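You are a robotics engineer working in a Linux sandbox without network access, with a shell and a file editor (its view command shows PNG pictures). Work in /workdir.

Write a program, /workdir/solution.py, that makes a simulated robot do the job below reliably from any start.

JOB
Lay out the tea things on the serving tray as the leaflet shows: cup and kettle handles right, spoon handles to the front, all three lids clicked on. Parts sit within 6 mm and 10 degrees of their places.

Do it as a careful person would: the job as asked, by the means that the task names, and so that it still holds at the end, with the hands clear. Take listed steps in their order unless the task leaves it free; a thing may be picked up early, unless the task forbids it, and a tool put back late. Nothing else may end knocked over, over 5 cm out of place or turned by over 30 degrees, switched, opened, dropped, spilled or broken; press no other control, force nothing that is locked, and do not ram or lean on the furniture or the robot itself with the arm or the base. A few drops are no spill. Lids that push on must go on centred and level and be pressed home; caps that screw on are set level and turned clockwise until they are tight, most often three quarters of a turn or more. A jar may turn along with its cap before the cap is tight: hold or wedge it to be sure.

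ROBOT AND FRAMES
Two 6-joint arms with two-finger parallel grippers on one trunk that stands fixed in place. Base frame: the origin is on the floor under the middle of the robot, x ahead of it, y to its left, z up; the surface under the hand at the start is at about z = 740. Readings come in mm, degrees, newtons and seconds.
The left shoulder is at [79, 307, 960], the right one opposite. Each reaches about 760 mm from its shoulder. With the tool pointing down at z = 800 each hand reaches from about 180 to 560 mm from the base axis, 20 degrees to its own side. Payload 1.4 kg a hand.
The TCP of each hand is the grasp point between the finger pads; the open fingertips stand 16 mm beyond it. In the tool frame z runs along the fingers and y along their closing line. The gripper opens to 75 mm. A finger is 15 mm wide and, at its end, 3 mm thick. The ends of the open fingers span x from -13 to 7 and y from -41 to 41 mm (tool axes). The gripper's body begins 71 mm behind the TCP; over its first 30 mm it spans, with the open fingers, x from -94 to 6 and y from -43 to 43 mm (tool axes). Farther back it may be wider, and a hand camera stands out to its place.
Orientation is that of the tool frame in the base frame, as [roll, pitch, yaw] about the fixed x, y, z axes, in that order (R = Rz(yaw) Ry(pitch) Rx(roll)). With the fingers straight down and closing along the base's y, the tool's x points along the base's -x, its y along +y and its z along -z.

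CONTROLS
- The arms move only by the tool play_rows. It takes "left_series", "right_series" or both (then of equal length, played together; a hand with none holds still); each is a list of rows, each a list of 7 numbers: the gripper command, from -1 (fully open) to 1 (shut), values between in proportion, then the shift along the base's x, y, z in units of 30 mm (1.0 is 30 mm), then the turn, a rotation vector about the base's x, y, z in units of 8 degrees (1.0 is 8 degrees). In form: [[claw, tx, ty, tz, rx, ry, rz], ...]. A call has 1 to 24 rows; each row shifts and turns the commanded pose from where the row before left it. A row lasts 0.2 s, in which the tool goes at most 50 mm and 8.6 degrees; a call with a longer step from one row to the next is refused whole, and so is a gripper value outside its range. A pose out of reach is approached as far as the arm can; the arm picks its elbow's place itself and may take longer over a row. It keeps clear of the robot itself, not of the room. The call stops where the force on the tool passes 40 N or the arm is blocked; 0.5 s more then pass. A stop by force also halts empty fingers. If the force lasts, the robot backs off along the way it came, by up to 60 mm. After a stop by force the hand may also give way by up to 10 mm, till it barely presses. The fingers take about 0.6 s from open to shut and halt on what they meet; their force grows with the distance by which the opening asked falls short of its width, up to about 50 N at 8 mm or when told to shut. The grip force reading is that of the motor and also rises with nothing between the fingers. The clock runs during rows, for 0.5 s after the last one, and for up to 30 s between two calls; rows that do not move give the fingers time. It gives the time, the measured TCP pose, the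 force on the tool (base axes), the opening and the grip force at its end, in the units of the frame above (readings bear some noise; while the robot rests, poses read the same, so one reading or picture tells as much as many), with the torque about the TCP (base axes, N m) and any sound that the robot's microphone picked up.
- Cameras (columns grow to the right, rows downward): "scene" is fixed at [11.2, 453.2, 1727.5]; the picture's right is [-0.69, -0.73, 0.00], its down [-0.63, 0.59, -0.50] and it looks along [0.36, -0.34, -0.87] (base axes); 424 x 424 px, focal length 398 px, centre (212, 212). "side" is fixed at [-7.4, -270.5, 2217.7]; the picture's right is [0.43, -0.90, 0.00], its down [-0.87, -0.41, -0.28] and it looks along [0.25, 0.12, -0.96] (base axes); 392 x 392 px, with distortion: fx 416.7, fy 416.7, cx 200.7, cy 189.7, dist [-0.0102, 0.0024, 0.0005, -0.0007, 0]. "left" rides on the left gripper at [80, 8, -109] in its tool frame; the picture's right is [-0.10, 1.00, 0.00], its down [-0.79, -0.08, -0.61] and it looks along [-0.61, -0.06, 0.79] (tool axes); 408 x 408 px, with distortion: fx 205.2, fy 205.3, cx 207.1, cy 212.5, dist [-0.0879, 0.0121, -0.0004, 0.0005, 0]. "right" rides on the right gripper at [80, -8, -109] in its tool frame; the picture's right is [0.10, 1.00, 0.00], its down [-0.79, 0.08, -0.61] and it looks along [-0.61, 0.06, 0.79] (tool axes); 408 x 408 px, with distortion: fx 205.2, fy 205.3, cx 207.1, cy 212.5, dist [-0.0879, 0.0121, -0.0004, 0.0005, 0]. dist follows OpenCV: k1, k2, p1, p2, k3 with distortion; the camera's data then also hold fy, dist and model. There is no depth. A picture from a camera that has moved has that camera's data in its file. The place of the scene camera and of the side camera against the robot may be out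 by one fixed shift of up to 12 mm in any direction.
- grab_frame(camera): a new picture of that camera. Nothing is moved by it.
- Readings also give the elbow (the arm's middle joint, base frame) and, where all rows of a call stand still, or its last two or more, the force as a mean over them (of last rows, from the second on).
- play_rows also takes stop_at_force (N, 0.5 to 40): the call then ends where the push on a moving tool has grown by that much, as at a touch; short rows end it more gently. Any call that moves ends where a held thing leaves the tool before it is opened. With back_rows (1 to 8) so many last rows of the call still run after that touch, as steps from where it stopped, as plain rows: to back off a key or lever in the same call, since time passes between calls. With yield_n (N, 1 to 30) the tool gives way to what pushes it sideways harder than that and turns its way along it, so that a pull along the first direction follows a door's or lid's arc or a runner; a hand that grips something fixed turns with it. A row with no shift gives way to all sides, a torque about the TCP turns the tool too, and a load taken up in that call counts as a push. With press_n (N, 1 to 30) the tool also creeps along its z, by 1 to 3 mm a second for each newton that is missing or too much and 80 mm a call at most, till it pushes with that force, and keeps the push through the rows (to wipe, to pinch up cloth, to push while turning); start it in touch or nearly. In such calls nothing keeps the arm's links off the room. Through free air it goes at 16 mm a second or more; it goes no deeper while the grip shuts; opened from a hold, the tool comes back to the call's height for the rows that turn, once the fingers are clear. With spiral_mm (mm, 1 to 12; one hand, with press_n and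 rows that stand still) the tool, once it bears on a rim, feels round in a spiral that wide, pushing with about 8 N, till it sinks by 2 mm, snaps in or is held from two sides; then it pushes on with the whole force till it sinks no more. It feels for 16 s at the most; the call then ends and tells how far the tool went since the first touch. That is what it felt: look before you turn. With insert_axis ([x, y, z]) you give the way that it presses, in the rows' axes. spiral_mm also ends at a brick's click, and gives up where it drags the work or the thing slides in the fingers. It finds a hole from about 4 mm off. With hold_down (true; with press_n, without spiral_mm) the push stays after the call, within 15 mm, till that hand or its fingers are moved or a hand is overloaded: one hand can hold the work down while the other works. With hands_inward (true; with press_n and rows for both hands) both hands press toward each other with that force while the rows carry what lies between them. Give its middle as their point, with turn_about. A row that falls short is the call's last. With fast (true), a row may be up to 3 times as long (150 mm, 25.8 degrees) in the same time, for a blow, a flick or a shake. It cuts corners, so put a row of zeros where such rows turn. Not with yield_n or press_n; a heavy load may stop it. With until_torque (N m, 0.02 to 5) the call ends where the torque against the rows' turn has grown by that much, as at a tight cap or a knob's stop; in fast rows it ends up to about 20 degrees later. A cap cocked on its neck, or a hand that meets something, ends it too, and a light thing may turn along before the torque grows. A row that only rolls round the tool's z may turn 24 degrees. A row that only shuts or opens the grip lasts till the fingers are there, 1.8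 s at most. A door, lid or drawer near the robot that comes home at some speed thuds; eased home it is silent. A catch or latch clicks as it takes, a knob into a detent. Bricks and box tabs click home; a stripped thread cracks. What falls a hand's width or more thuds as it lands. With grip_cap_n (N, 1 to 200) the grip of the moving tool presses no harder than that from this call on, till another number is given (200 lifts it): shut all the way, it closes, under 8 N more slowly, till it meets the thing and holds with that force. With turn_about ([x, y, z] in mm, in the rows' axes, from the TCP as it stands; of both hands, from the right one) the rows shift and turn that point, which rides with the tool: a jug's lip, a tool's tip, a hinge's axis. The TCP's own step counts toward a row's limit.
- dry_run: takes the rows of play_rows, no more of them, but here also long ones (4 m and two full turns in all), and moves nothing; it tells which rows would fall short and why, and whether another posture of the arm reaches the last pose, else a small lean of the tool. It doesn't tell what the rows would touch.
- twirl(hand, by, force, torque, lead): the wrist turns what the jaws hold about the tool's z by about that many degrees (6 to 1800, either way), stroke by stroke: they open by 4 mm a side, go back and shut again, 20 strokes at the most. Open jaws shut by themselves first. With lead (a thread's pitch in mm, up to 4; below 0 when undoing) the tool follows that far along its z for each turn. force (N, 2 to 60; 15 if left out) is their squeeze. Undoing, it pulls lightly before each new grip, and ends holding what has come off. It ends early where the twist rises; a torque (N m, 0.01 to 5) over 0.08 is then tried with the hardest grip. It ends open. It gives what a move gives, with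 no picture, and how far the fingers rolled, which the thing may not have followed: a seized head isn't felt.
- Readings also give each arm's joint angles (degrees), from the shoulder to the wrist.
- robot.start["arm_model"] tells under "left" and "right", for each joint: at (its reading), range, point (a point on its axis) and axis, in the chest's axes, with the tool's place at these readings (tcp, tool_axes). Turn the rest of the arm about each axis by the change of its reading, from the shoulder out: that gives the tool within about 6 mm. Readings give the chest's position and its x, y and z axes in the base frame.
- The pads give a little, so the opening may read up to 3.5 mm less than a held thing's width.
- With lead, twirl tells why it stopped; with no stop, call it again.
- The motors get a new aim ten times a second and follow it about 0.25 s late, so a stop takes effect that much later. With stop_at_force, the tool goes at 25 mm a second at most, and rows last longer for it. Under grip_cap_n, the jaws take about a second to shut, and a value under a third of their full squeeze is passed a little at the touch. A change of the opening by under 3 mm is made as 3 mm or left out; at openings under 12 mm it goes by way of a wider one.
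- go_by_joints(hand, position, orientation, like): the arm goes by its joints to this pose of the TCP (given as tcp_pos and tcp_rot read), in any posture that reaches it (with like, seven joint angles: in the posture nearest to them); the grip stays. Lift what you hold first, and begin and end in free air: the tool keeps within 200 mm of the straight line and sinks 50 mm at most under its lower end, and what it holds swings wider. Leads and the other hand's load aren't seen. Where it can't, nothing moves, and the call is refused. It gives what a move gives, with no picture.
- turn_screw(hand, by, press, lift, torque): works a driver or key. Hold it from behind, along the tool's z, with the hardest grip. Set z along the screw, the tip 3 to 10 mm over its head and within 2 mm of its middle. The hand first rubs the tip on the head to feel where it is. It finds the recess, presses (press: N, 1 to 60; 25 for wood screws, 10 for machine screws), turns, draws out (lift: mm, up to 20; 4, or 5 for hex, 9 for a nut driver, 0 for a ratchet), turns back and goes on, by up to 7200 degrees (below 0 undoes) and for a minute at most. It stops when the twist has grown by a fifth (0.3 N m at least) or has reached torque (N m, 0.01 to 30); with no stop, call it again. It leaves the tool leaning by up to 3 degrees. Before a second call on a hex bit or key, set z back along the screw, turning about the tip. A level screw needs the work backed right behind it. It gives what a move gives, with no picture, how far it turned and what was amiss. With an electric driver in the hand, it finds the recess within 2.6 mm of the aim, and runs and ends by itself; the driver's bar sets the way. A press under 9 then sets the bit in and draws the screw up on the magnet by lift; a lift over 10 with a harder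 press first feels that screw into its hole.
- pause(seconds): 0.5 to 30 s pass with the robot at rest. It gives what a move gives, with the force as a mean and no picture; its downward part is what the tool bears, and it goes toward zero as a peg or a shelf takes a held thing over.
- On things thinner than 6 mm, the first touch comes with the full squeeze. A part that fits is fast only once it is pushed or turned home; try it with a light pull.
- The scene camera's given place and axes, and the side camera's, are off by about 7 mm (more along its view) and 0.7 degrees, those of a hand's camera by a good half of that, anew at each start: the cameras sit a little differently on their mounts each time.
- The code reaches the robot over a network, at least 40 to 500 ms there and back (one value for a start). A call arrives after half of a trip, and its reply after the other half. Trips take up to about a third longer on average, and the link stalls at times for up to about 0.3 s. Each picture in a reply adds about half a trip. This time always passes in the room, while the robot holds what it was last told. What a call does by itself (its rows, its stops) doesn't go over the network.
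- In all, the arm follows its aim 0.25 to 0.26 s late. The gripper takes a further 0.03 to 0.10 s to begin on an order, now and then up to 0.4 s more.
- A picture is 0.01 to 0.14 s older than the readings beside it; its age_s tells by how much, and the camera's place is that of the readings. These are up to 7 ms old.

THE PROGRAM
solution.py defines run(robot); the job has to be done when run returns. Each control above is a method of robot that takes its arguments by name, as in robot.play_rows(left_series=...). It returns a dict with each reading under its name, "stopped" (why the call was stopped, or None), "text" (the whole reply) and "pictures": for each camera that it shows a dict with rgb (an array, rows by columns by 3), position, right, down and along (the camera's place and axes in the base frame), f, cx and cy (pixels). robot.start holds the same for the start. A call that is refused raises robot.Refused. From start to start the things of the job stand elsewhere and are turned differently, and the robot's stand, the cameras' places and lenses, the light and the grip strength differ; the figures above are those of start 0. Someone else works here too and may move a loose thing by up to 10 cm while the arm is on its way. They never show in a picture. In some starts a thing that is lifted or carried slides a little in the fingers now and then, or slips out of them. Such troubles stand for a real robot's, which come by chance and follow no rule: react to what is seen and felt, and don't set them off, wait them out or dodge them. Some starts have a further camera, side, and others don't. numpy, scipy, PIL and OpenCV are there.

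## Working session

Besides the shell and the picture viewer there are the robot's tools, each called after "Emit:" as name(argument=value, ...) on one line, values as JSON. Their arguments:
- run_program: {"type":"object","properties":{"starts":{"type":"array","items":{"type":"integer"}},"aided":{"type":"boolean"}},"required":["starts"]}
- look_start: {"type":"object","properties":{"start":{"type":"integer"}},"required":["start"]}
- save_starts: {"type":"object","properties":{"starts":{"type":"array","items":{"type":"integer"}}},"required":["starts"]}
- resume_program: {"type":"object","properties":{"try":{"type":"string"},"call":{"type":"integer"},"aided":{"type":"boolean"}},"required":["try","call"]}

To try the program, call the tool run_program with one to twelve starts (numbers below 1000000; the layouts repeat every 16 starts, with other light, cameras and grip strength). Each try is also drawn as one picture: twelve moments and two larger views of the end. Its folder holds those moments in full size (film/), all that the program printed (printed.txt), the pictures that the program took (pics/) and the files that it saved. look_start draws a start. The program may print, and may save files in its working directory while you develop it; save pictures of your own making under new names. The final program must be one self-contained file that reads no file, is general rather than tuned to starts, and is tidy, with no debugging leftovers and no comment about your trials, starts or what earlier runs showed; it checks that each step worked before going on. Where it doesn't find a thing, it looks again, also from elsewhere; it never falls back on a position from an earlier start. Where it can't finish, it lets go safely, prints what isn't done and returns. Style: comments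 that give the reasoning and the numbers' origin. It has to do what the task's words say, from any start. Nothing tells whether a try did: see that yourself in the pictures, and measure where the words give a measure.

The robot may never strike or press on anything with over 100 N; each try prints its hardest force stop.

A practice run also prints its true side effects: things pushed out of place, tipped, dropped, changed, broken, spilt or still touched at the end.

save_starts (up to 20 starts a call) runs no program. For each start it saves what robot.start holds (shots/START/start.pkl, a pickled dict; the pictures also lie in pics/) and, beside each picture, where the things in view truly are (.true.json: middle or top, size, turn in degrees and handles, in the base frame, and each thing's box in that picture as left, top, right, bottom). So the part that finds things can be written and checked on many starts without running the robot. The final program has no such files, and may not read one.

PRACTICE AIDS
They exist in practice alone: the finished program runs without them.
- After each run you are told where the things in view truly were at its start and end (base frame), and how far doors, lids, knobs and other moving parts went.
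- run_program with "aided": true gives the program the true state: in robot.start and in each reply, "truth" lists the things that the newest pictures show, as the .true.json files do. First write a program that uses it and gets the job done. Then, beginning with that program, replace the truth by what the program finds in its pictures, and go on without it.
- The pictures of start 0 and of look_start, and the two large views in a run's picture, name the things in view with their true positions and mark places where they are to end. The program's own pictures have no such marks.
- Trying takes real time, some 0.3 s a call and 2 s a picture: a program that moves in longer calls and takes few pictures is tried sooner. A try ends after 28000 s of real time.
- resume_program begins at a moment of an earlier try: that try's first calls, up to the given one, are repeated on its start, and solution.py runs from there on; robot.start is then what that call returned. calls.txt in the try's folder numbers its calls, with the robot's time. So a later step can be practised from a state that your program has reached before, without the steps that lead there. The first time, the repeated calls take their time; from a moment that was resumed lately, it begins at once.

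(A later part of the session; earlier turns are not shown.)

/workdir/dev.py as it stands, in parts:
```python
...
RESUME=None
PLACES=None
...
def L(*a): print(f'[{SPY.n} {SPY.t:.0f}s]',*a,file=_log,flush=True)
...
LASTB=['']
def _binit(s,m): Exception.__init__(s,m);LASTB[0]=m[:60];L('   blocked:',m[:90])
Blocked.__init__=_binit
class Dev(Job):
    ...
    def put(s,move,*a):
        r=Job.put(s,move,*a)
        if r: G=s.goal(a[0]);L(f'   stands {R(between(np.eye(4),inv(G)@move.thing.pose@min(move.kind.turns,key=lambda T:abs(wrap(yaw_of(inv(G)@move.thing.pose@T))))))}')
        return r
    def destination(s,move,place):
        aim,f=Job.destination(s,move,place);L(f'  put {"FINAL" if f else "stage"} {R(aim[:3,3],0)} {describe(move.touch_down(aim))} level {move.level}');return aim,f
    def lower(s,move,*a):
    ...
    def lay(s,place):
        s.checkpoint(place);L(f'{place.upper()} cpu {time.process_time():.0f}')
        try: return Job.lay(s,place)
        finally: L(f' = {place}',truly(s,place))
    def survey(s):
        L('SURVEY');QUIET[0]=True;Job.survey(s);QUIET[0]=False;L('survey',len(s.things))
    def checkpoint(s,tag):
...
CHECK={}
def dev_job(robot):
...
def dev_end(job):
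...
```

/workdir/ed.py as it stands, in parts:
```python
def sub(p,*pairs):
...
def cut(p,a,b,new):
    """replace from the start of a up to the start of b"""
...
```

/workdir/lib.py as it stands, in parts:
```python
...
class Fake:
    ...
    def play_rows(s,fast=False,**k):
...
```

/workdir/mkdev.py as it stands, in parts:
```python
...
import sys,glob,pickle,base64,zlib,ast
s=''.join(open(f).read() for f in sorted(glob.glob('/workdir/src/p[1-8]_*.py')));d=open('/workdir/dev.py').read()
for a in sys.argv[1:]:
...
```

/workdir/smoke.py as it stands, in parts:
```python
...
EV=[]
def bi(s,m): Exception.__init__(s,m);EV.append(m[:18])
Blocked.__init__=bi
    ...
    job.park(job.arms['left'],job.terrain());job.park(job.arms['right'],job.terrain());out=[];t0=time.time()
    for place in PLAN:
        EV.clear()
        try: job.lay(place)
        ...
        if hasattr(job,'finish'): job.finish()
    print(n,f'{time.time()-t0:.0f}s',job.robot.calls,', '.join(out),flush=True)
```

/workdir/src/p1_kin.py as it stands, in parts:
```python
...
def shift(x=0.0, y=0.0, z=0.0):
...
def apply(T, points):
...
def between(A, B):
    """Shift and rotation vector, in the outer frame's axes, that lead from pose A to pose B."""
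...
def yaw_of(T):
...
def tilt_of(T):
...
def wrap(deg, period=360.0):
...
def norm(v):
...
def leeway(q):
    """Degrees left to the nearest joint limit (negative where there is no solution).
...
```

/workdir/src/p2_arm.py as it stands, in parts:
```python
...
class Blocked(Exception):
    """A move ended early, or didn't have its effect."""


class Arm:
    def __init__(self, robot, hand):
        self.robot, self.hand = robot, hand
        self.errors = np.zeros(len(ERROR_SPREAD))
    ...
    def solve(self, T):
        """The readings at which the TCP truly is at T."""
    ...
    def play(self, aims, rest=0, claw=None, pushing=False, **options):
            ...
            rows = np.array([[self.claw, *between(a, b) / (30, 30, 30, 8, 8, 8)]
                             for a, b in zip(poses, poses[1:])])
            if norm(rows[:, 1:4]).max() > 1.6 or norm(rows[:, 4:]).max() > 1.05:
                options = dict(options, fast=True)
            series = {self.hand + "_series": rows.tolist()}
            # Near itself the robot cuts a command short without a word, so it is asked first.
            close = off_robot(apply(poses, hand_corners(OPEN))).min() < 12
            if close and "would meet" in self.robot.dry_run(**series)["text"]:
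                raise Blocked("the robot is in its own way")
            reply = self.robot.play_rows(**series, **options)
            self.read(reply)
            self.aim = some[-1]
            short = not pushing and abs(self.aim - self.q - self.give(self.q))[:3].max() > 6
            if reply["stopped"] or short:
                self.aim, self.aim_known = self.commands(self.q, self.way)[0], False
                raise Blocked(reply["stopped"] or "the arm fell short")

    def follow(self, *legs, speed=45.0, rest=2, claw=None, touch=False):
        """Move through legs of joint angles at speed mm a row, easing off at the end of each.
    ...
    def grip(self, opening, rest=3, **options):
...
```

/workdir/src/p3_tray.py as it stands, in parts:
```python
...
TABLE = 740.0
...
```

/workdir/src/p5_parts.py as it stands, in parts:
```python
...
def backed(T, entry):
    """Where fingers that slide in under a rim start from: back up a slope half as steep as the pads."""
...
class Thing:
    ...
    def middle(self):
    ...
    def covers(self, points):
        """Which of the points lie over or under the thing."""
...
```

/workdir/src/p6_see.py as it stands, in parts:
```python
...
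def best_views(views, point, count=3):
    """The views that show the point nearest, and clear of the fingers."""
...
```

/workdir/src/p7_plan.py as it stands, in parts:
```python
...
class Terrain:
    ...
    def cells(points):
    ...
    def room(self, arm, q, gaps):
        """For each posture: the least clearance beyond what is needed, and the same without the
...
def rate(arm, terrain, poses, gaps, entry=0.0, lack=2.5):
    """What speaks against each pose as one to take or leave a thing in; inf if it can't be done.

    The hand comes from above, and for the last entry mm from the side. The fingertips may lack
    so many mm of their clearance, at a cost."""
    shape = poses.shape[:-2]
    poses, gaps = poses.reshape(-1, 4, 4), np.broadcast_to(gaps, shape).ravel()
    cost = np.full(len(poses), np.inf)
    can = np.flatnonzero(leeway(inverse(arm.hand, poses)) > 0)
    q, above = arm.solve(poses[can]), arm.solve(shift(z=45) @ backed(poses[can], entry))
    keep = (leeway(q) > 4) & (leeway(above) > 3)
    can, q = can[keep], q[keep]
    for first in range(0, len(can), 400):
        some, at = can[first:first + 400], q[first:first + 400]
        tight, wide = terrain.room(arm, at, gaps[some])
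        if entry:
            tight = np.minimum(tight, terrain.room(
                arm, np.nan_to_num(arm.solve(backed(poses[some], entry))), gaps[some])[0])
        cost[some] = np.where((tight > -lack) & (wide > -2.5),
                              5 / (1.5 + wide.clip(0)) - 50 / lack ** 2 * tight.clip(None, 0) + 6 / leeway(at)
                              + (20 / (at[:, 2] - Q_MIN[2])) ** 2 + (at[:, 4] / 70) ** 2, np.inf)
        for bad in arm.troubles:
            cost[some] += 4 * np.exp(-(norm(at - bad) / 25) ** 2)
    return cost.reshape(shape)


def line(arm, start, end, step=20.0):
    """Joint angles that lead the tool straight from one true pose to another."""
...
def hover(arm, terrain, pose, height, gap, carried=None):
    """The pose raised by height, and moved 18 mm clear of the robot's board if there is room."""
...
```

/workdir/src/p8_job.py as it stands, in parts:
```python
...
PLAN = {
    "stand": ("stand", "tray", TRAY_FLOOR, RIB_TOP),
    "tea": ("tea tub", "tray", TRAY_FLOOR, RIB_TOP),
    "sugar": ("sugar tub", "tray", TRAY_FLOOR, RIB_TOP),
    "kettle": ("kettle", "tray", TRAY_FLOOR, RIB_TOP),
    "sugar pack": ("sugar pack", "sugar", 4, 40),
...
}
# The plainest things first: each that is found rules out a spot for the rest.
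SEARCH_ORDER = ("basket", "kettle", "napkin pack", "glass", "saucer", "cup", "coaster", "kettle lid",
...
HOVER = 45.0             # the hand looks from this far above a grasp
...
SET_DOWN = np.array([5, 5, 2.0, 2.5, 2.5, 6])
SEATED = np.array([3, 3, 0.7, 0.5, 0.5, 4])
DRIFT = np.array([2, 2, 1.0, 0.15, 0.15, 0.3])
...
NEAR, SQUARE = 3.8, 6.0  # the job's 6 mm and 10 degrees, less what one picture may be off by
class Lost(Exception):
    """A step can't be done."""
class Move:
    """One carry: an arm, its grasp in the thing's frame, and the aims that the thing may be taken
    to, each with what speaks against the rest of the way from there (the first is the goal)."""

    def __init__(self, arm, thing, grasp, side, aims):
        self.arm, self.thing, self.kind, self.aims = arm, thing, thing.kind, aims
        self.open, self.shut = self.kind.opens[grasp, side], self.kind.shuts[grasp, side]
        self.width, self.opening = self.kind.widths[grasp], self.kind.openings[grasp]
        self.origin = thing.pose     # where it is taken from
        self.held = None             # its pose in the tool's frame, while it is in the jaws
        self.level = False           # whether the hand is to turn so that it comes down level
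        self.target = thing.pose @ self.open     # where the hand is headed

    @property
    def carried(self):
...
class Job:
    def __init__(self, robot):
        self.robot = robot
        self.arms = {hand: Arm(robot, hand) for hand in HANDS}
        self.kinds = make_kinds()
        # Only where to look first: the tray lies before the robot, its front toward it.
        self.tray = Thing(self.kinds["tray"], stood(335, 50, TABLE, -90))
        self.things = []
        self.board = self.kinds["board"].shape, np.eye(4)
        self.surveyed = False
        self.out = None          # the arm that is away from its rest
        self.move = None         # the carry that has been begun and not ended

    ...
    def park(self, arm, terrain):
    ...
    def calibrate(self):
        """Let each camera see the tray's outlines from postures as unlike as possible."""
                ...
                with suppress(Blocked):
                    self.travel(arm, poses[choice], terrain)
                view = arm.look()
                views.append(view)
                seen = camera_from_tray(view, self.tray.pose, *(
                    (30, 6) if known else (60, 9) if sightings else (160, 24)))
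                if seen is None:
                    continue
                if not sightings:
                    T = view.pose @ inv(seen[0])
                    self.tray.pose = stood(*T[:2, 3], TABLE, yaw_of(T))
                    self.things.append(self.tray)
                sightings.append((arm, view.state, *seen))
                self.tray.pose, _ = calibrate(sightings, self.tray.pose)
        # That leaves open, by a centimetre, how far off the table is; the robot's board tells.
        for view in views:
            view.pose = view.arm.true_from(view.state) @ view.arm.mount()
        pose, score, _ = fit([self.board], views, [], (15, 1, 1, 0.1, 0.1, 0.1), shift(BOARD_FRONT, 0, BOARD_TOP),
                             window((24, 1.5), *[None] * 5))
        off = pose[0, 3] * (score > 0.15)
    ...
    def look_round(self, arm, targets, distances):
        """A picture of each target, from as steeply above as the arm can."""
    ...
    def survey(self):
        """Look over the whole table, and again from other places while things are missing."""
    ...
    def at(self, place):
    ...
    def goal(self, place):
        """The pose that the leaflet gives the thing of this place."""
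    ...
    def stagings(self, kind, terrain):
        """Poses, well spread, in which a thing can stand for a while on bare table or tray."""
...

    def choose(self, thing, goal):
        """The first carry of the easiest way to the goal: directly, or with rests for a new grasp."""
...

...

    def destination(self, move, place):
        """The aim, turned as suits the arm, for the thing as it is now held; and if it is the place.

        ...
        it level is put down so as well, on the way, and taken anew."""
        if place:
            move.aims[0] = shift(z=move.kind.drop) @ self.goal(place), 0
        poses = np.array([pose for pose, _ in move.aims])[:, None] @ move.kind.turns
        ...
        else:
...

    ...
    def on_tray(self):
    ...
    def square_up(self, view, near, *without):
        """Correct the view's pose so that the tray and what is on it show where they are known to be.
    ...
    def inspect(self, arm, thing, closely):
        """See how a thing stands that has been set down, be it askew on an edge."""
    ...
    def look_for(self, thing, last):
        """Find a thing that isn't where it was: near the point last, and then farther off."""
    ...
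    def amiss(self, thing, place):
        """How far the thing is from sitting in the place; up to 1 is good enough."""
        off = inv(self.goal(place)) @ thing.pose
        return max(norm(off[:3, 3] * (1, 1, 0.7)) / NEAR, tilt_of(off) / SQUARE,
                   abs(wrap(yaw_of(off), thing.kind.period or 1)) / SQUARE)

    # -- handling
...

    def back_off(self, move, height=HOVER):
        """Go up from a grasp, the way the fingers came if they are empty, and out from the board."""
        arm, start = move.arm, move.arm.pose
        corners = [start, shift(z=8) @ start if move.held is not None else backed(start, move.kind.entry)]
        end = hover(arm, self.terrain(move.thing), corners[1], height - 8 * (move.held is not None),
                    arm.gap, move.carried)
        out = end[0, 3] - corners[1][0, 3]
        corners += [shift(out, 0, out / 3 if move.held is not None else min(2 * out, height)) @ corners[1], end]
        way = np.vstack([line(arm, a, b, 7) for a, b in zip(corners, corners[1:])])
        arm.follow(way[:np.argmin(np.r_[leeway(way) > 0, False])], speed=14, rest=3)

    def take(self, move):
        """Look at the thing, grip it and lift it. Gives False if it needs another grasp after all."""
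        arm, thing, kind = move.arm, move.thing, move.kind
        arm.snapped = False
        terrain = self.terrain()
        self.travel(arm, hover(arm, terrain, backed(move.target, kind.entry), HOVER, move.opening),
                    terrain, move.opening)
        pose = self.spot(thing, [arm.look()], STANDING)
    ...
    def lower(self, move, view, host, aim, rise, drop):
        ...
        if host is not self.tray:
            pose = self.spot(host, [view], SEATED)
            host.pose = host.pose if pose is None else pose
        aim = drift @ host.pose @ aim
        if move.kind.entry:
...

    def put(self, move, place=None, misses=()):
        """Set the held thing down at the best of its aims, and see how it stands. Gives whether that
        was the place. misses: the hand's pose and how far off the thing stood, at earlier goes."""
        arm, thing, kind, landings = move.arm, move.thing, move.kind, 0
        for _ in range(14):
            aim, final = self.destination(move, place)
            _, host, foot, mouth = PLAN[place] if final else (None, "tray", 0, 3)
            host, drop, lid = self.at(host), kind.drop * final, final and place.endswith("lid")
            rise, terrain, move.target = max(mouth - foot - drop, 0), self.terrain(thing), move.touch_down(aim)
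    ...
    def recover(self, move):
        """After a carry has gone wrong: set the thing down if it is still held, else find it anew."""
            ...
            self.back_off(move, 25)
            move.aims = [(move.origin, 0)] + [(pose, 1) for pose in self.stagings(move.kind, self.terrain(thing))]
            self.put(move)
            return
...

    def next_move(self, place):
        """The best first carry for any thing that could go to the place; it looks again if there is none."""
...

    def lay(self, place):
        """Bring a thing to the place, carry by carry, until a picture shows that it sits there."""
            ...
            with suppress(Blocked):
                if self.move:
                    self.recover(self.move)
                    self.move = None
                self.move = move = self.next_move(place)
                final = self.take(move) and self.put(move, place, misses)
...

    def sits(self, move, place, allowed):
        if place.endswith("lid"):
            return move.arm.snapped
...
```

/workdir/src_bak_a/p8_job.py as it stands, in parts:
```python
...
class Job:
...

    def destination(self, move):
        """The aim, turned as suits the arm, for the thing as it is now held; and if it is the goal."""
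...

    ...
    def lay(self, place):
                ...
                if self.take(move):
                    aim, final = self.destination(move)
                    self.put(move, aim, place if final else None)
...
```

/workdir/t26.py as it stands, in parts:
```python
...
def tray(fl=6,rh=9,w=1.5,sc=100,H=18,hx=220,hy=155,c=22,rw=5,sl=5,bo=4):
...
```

```bash
cd /workdir; cat ed.py; cat > /tmp/e.py <<'EOF'
from ed import *
sub('p7',('''            tight = np.minimum(tight, terrain.room(
                arm, np.nan_to_num(arm.solve(backed(poses[some], entry))), gaps[some])[0])
''','''            tight, wide = np.minimum((tight, wide), terrain.room(
                arm, np.nan_to_num(arm.solve(backed(poses[some], entry))), gaps[some]))
'''))
sub('p2',('''            reply = self.robot.play_rows(**series, **options)
''','''            try:
                reply = self.robot.play_rows(**series, **options)
            except self.robot.Refused as refusal:
                raise Blocked(str(refusal)) from refusal
'''))
cut('p8','    def back_off(','    def take(','''    def back_off(self, move, height=HOVER):
        """Go up from a grasp, the way the fingers came if they are empty, and out from the board.

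        Where the robot is in its own way, the fingers go less far back, and farther out."""
        arm, holding = move.arm, move.held is not None
        for back, out in ((1, 0), (0.6, 0), (0.3, 8), (0, 20)):
            start = arm.pose
            corners = [start, shift(z=8) @ start if holding else backed(start, back * move.kind.entry)]
            end = hover(arm, self.terrain(move.thing), shift(out) @ corners[1], height - 8 * holding,
                        arm.gap, move.carried)
            out = end[0, 3] - corners[1][0, 3]
            corners += [shift(out, 0, out / 3 if holding else min(2 * out, height)) @ corners[1], end]
            way = np.vstack([line(arm, a, b, 7) for a, b in zip(corners, corners[1:])])
            with suppress(InOwnWay):
                return arm.follow(way[:np.argmin(np.r_[leeway(way) > 0, False])], speed=14, rest=3)
        raise InOwnWay

''')
sub('p2',('''    """A move ended early, or didn't have its effect."""
''','''    """A move ended early, or didn't have its effect."""


class InOwnWay(Blocked):
    """A move wasn't begun, as the robot would have met itself."""
'''),('raise Blocked("the robot is in its own way")','raise InOwnWay'))
sub('p8',('''            pose = self.spot(host, [view], SEATED)
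            host.pose = host.pose if pose is None else pose
''','''            # The host was seen better before, with nothing in the hand to hide it.
            pose = self.spot(host, [view], SEATED, 3.0)
            if pose is not None and norm(between(host.pose, pose)[:2]) < 3.5:
                host.pose = pose
'''),('SEATED = np.array([3, 3, 0.7, 0.5, 0.5, 4])','SEATED = np.array([1.5, 1.5, 0.7, 0.5, 0.5, 3])'),
('''        # That leaves open, by''','''        if not sightings:
            raise Lost("the tray is not to be seen")
        # That leaves open, by'''),
('''                if self.move:
                    self.recover(self.move)
                    self.move = None
                self.move = move''','''                self.tidy()
                self.move = move'''),
('''    def next_move(self, place):''','''    def tidy(self):
        if self.move:
            self.recover(self.move)
            self.move = None

    def next_move(self, place):'''))
open('/workdir/src/p8_job.py','a').write('''
    # -- the whole

    def filled(self, place):
        return place == "tray" or any(thing.place == place for thing in self.things)

    def review(self):
        """Look the tray over. What has been pushed out of its place loses it, to be laid again."""
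        views = []
        for x, y in ((110, 70), (110, -70), (-110, -70), (-110, 70)):
            spot = self.tray.pose @ shift(x, y)
            arm = self.arms["left" if spot[1, 3] > self.tray.pose[1, 3] else "right"]
            for view in self.look_round(arm, [spot[:2, 3]], (260, 300, 350)):
                self.square_up(view, spot)
                views.append(view)
        for thing in self.on_tray()[1:]:
            place = thing.place
            if any(self.filled(lid) for lid in LIDS if PLAN[lid][1] in (place, PLAN[place][1])
                   and place not in (lid, "kettle")):
                continue
            near = best_views(views, thing.middle, 2)
            pose = self.spot(thing, near, SET_DOWN) if near else None
            if pose is None or self.amiss(Thing(thing.kind, pose), place) > 1.15:
                with suppress(Blocked):
                    arm = self.arms["left" if thing.pose[1, 3] > self.tray.pose[1, 3] - 60 else "right"]
                    self.look_round(arm, [thing.middle[:2]], (230, 280, 340))
                    self.inspect(arm, thing, closely=True)
                if self.amiss(thing, place) > 1.4:
                    thing.place = None

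    def lay_all(self):
        """The leaflet's steps in their order, with a look over the tray after steps 2, 5 and 6.

        What has gone wrong gets another go in the next round."""
        places = list(PLAN)
        for last in ("kettle", "right spoon", "right cup", "right cup"):
            todo = [place for place in places[:places.index(last) + 1] if not self.filled(place)]
            for place in todo:
                # A lid waits for what goes under it.
                before = [p for p in places[:places.index(place)] if place in LIDS and PLAN[p][1] == PLAN[place][1]]
                if all(map(self.filled, [PLAN[place][1], *before])):
                    try:
                        self.lay(place)
                    except Lost as why:
                        self.reasons[place] = str(why)
            if todo:
                with suppress(Blocked):
                    self.tidy()
                    self.review()

    def finish(self):
        """Leave nothing in the jaws, and take the hands clear."""
        for _ in range(3):
            with suppress(Blocked):
                self.tidy()
        move = self.move
        if move and move.held is not None:
            # There was no way to a good spot: straight down onto whatever is below.
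            arm, terrain = move.arm, self.terrain(move.thing)
            points = apply(arm.pose, move.carried)
            height = (points[:, 2] - terrain.top[terrain.cells(points)]).min()
            with suppress(Blocked):
                arm.follow(line(arm, arm.pose, shift(z=-height) @ arm.pose, 6), speed=7, touch=True)
            arm.load, move.held = 0.0, None
            with suppress(Blocked):
                arm.grip(move.opening)
                self.back_off(move)
        for arm in self.arms.values():
            with suppress(Blocked):
                self.park(arm, self.terrain())


def run(robot):
    job = Job(robot)
    try:
        job.calibrate()
        job.survey()
        job.lay_all()
    except (Blocked, Lost) as why:
        print("Stopped:", why)
    finally:
        job.finish()
    undone = [place for place in PLAN if not job.filled(place)]
    for place in undone:
        print(f"Not done: the {PLAN[place][0]} ({place}):", job.reasons.get(place, "it isn't in its place"))
    if not undone:
        print("The tray is laid.")
''')
sub('p8',('''        self.move = None         # the carry''','''        self.reasons = {}        # why places were given up
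        self.move = None         # the carry'''),('''# The plainest things first''','''LIDS = "sugar lid", "tea lid", "kettle lid"
# The plainest things first'''),('final and place.endswith("lid")','final and place in LIDS'),('if place.endswith("lid"):','if place in LIDS:'))
EOF
python3 /tmp/e.py 2>&1 || PYTHONPATH=. python3 /tmp/e.py
```

```text
def sub(p,*pairs):
    import glob
    p=glob.glob(f'/workdir/src/{p}_*.py')[0] if len(p)==2 else p
    s=open(p).read()
    for a,b in pairs:
        assert s.count(a)==1,(p,a,s.count(a))
        s=s.replace(a,b)
    open(p,'w').write(s)
def cut(p,a,b,new):
    """replace from the start of a up to the start of b"""
    import glob
    p=glob.glob(f'/workdir/src/{p}_*.py')[0] if len(p)==2 else p
    s=open(p).read();assert s.count(a)==1,(a,s.count(a));i=s.index(a);j=s.index(b,i+1) if b else len(s)
    open(p,'w').write(s[:i]+new+s[j:])
```

```bash
cd /workdir; grep -c "def finish" src/p8_job.py; cat > /tmp/e.py <<'EOF'
from ed import *
cut('p8','    def choose(','    def destination(','''    def choose(self, thing, place):
        """The first carry of the easiest way to the place: directly, or with rests for a new grasp.
        With no place, the thing is only to be set aside on the table."""
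        kind, terrain, arms = thing.kind, self.terrain(thing), list(self.arms.values())
        plain = ~kind.skew

        def costs(pose, grasps, gaps, some):
            table = np.full((2, *grasps.shape[:2]), np.inf)
            table[:, some] = [rate(arm, terrain, pose @ grasps[some], gaps[some, None], kind.entry)
                              for arm in arms]
            return table + kind.costs[:, None] / 2

        def as_skew(table):
            # A skew grasp ends like the plain one that it is listed after.
            return table[:, np.maximum.accumulate(np.arange(len(plain)) * plain)]

        start = costs(thing.pose, kind.opens, kind.openings, np.ones_like(plain))
        start = np.where(kind.skew[:, None], start + kind.costs[:, None] / 2, start)
        aims = [shift(z=kind.drop) @ self.goal(place)] if place else []
        ends = [as_skew(costs(pose, kind.shuts, kind.loose, plain)) for pose in aims]
        if not place or (start.min(2) + ends[0].min(2))[:, plain].min() > 6:
            rests = [pose for pose in self.stagings(kind, terrain) if place or pose[2, 3] == TABLE]
            aims += rests
            ends += [as_skew(costs(pose, kind.opens, kind.openings, plain)) for pose in rests]
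        onward = np.zeros(len(aims))
        if place:
            least = np.array([table.min(2).ravel() for table in ends])
            hops = np.array([(row + least).min(1) for row in least]) + 3
            onward[1:] = hops[1:, 0]
            onward = np.minimum(onward, (hops + onward).min(1))
        total = np.array([start.min(2) + table.min(2) + rest for table, rest in zip(ends, onward)])
        if not np.isfinite(total).any():
            return np.inf, None
        _, hand, grasp = np.unravel_index(total.argmin(), total.shape)
        return total.min(), Move(arms[hand], thing, grasp, start[hand, grasp].argmin(), place,
                                 list(zip(aims, onward)))

''')
sub('p8',('def destination(self, move, place):','def destination(self, move):'),
('''        if place:
            move.aims[0] =''','''        place = move.place
        if place:
            move.aims[0] ='''),
('self.destination(move, place)','self.destination(move)'),
('def put(self, move, place=None, misses=()):','def put(self, move, misses=()):'),
('arm, thing, kind, landings = move.arm, move.thing, move.kind, 0','arm, thing, kind, place, landings = move.arm, move.thing, move.kind, move.place, 0'),
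('''(the first is the goal)."""

    def __init__(self, arm, thing, grasp, side, aims):
        self.arm, self.thing, self.kind, self.aims = arm, thing, thing.kind, aims
''','''(the first is its place,
    if it is meant for one)."""

    def __init__(self, arm, thing, grasp, side, place, aims):
        self.arm, self.thing, self.kind, self.place, self.aims = arm, thing, thing.kind, place, aims
'''),
('''            move.aims = [(move.origin, 0)] + [(pose, 1) for pose in self.stagings(move.kind, self.terrain(thing))]
''','''            rests = self.stagings(move.kind, self.terrain(thing))
            move.place, move.aims = None, [(move.origin, 0)] + [(pose, 1) for pose in rests]
'''),
('''        return max(norm(off[:3, 3] * (1, 1, 0.7)) / NEAR, tilt_of(off) / SQUARE,
                   abs(wrap(yaw_of(off), thing.kind.period or 1)) / SQUARE)
''','''        # A pack that lies in its tub, or a lid that has snapped on, can't be placed any better.
        slack = 2 if place in LIDS else 1.6 if place in UNDER and PLAN[place][1] != "tray" else 1
        return max(norm(off[:3, 3] * (1, 1, 0.7)) / NEAR, tilt_of(off) / SQUARE,
                   abs(wrap(yaw_of(off), thing.kind.period or 1)) / SQUARE) / slack
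'''),
('''LIDS = "sugar lid", "tea lid", "kettle lid"
''','''LIDS = "sugar lid", "tea lid", "kettle lid"
UNDER = {"sugar": "sugar lid", "sugar pack": "sugar lid", "tea": "tea lid", "tea pack": "tea lid"}
'''))
cut('p8','    def next_move(','    def finish(','''    def in_the_way(self, thing, place):
        """The things that stand on this one or on the place. A pack goes along with its tub."""
        there = Thing(thing.kind, self.goal(place))
        others = [t for t in self.things if t.kind.squeeze and t is not thing and t.place not in UNDER]
        return [t for t in others if thing.covers(t.middle) and t.pose[2, 3] > thing.pose[2, 3]
                or not t.place and there.covers(apply(t.pose, t.kind.bulk)).any()]

    def next_move(self, place):
        """The best first carry for any thing that could go to the place. It looks again if there is none."""
        name = PLAN[place][0]
        for _ in range(2):
            things = [thing for thing in self.things if thing.kind.name == name and not thing.place]
            options = []
            for thing in things:
                obstacles = self.in_the_way(thing, place)
                cost, move = self.choose(obstacles[0], None) if obstacles else self.choose(thing, place)
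                options.append((cost + 20 * len(obstacles), move))
            move = min(options, key=lambda option: option[0], default=(np.inf, None))[1]
            if move:
                return move
            for thing in things:
                self.look_for(thing, thing.middle)
            if not things:
                self.survey()
        raise Lost(f"the {name} is " + ("out of reach" if things else "not to be seen"))

    def lay(self, place):
        """Bring a thing to the place, carry by carry, until a picture shows that it sits there."""
        host, misses = PLAN[place][1], []
        for attempt in range(12):
            with suppress(Blocked):
                self.tidy()
                if not self.filled(host):
                    self.lay(host)
                self.move = move = self.next_move(place)
                final = self.take(move) and self.put(move, misses)
                self.move = None
                if not final:
                    continue
                if move.arm.snapped if place in LIDS else self.amiss(move.thing, place) < 1 + attempt / 20:
                    move.thing.place = place
                    return
                miss = move.thing.pose[:2, 3] - self.goal(place)[:2, 3]
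                if norm(miss) < 12:
                    misses.append((move.target, miss))
                if host != "tray":
                    self.check(self.at(host))
        raise Lost(f"the {PLAN[place][0]} won't sit")

    # -- the whole

    def filled(self, place):
        return place == "tray" or any(thing.place == place for thing in self.things)

    def check(self, thing):
        """Look closely at a thing that has been laid. Pushed out of its place, it loses it."""
        place = thing.place
        arm = self.arms["left" if thing.pose[1, 3] > self.tray.pose[1, 3] - 60 else "right"]
        if self.look_round(arm, [thing.middle[:2]], (230, 280, 340)):
            self.inspect(arm, thing, closely=True)
            kept = thing in self.things and self.filled(PLAN[place][1]) and self.amiss(thing, place) < 1.4
            thing.place = place if kept else None

    def review(self):
        """Look the tray over, and check each thing that doesn't seem to be in its place."""
        views = []
        for x, y in ((110, 70), (110, -70), (-110, -70), (-110, 70)):
            spot = self.tray.pose @ shift(x, y)
            for view in self.look_round(self.arms["right" if x > 0 else "left"], [spot[:2, 3]], (260, 300, 350)):
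                self.square_up(view, spot)
                views.append(view)
        for place in PLAN:
            hidden = place in UNDER and self.filled(UNDER[place])
            if self.filled(place) and self.filled(PLAN[place][1]) and not hidden:
                thing = self.at(place)
                near = best_views(views, thing.middle, 2)
                pose = self.spot(thing, near, SET_DOWN) if near else None
                if pose is None or self.amiss(Thing(thing.kind, pose), place) > 1.15:
                    self.check(thing)

    def lay_all(self):
        """The leaflet's steps in their order, with a look over the tray after steps 2, 5 and 6.

        What has gone wrong gets another go in the next round."""
        places = list(PLAN)
        for last in ("kettle", "right spoon", "right cup", "right cup"):
            todo = [place for place in places[:places.index(last) + 1] if not self.filled(place)]
            for place in todo:
                first = [PLAN[place][1]] + [below for below in UNDER if UNDER[below] == place]
                if all(map(self.filled, first)) and not self.filled(place):
                    try:
                        self.lay(place)
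                    except Lost as why:
                        self.reasons[place] = str(why)
            if todo:
                with suppress(Blocked):
                    self.tidy()
                    self.review()

''')
sub('dev.py' and '/workdir/dev.py',
('''        r=Job.put(s,move,*a)
        if r: G=s.goal(a[0]);''','''        r=Job.put(s,move,*a)
        if r: G=s.goal(move.place);'''),
('''    def destination(s,move,place):
        aim,f=Job.destination(s,move,place);''','''    def destination(s,move):
        aim,f=Job.destination(s,move);'''),
('''        try: return Job.lay(s,place)
''','''        try: return Job.lay(s,place)
        except Lost as e: L('FAILED',place,e);raise
'''),
('''    def survey(s):''','''    def review(s):
        s.checkpoint('review'+str(sum(t.place is not None for t in s.things)));L('REVIEW');Job.review(s);L(' = review')
    def check(s,thing):
        L('  CHECK',thing.place);Job.check(s,thing);L('  checked',thing.place)
    def survey(s):'''),
('''def _binit(s,m): Exception''','''def _binit(s,m='own way'): Exception'''))
cut('/workdir/dev.py','def run(robot):',None,'''def run(robot):
    job=dev_job(robot)
    try:
        if not RESUME: job.calibrate();job.survey()
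        if PLACES:
            for place in PLACES: job.lay(place)
        else: job.lay_all()
    except Exception: L(traceback.format_exc());print('crash')
    finally:
        try: job.checkpoint('end');job.finish()
        except Exception: L(traceback.format_exc());print('crash')
        print('undone',[(p,job.reasons.get(p)) for p in PLAN if not job.filled(p)]);dev_end(job)
''')
sub('/workdir/smoke.py',("def bi(s,m):","def bi(s,m='own way'):"))
cut('/workdir/smoke.py','    for place in PLAN:\n        EV.clear()',"    print(n,f'{time",'''    def lay(place,depth=[0]):
        EV.clear()
        try: Job.lay(job,place)
        except Lost as e: out.append(f'{place} LOST {e} {EV[:4]}');raise
        if EV!=[1]: out.append(f"{place}*{EV.count(1)}"+''.join(f' [{e}]' for e in EV if e!=1))
    job.lay=lay
    try: job.lay_all();job.finish();out.append(f'undone {[p for p in PLAN if not job.filled(p)]}')
    except Exception: print(traceback.format_exc()[-700:])
''')
EOF
PYTHONPATH=. python3 /tmp/e.py; export OMP_NUM_THREADS=1; python3 mkdev.py; (python3 smoke.py 3 & NOISE=1 SEED=1 python3 smoke.py 4 5; wait)
```

```text
1
3 48s 441 sugar pack*2, tea pack*2, sugar lid*2, right saucer*3, left saucer*3, right spoon*2, undone []
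4 65s 583 tea lid*2, right saucer*5 [test] [test], left saucer*3, sweet*3, left spoon*6, right spoon*3 [test], undone []
5 58s 740 kettle*3, sugar pack*2, right saucer*3, left saucer*4 [test], sweet*3, right spoon*2, coaster*4, glass*7 [test] [test], right saucer*6, right cup*8 [test], undone []
```

```bash
cd /workdir; ls runs/033_start3 runs/033_start3/film | head -40; cat runs/033_start3/printed.txt
```

```text
runs/033_start3:
calls.txt
check.pkl
film
film.png
log.pkl
log.txt
pics
printed.txt
solution.py

runs/033_start3/film:
00_0s.png
01_46s.png
02_87s.png
03_149s.png
04_220s.png
05_310s.png
06_438s.png
07_607s.png
08_792s.png
09_980s.png
10_1151s.png
11_1298s.png
cpu 64
```

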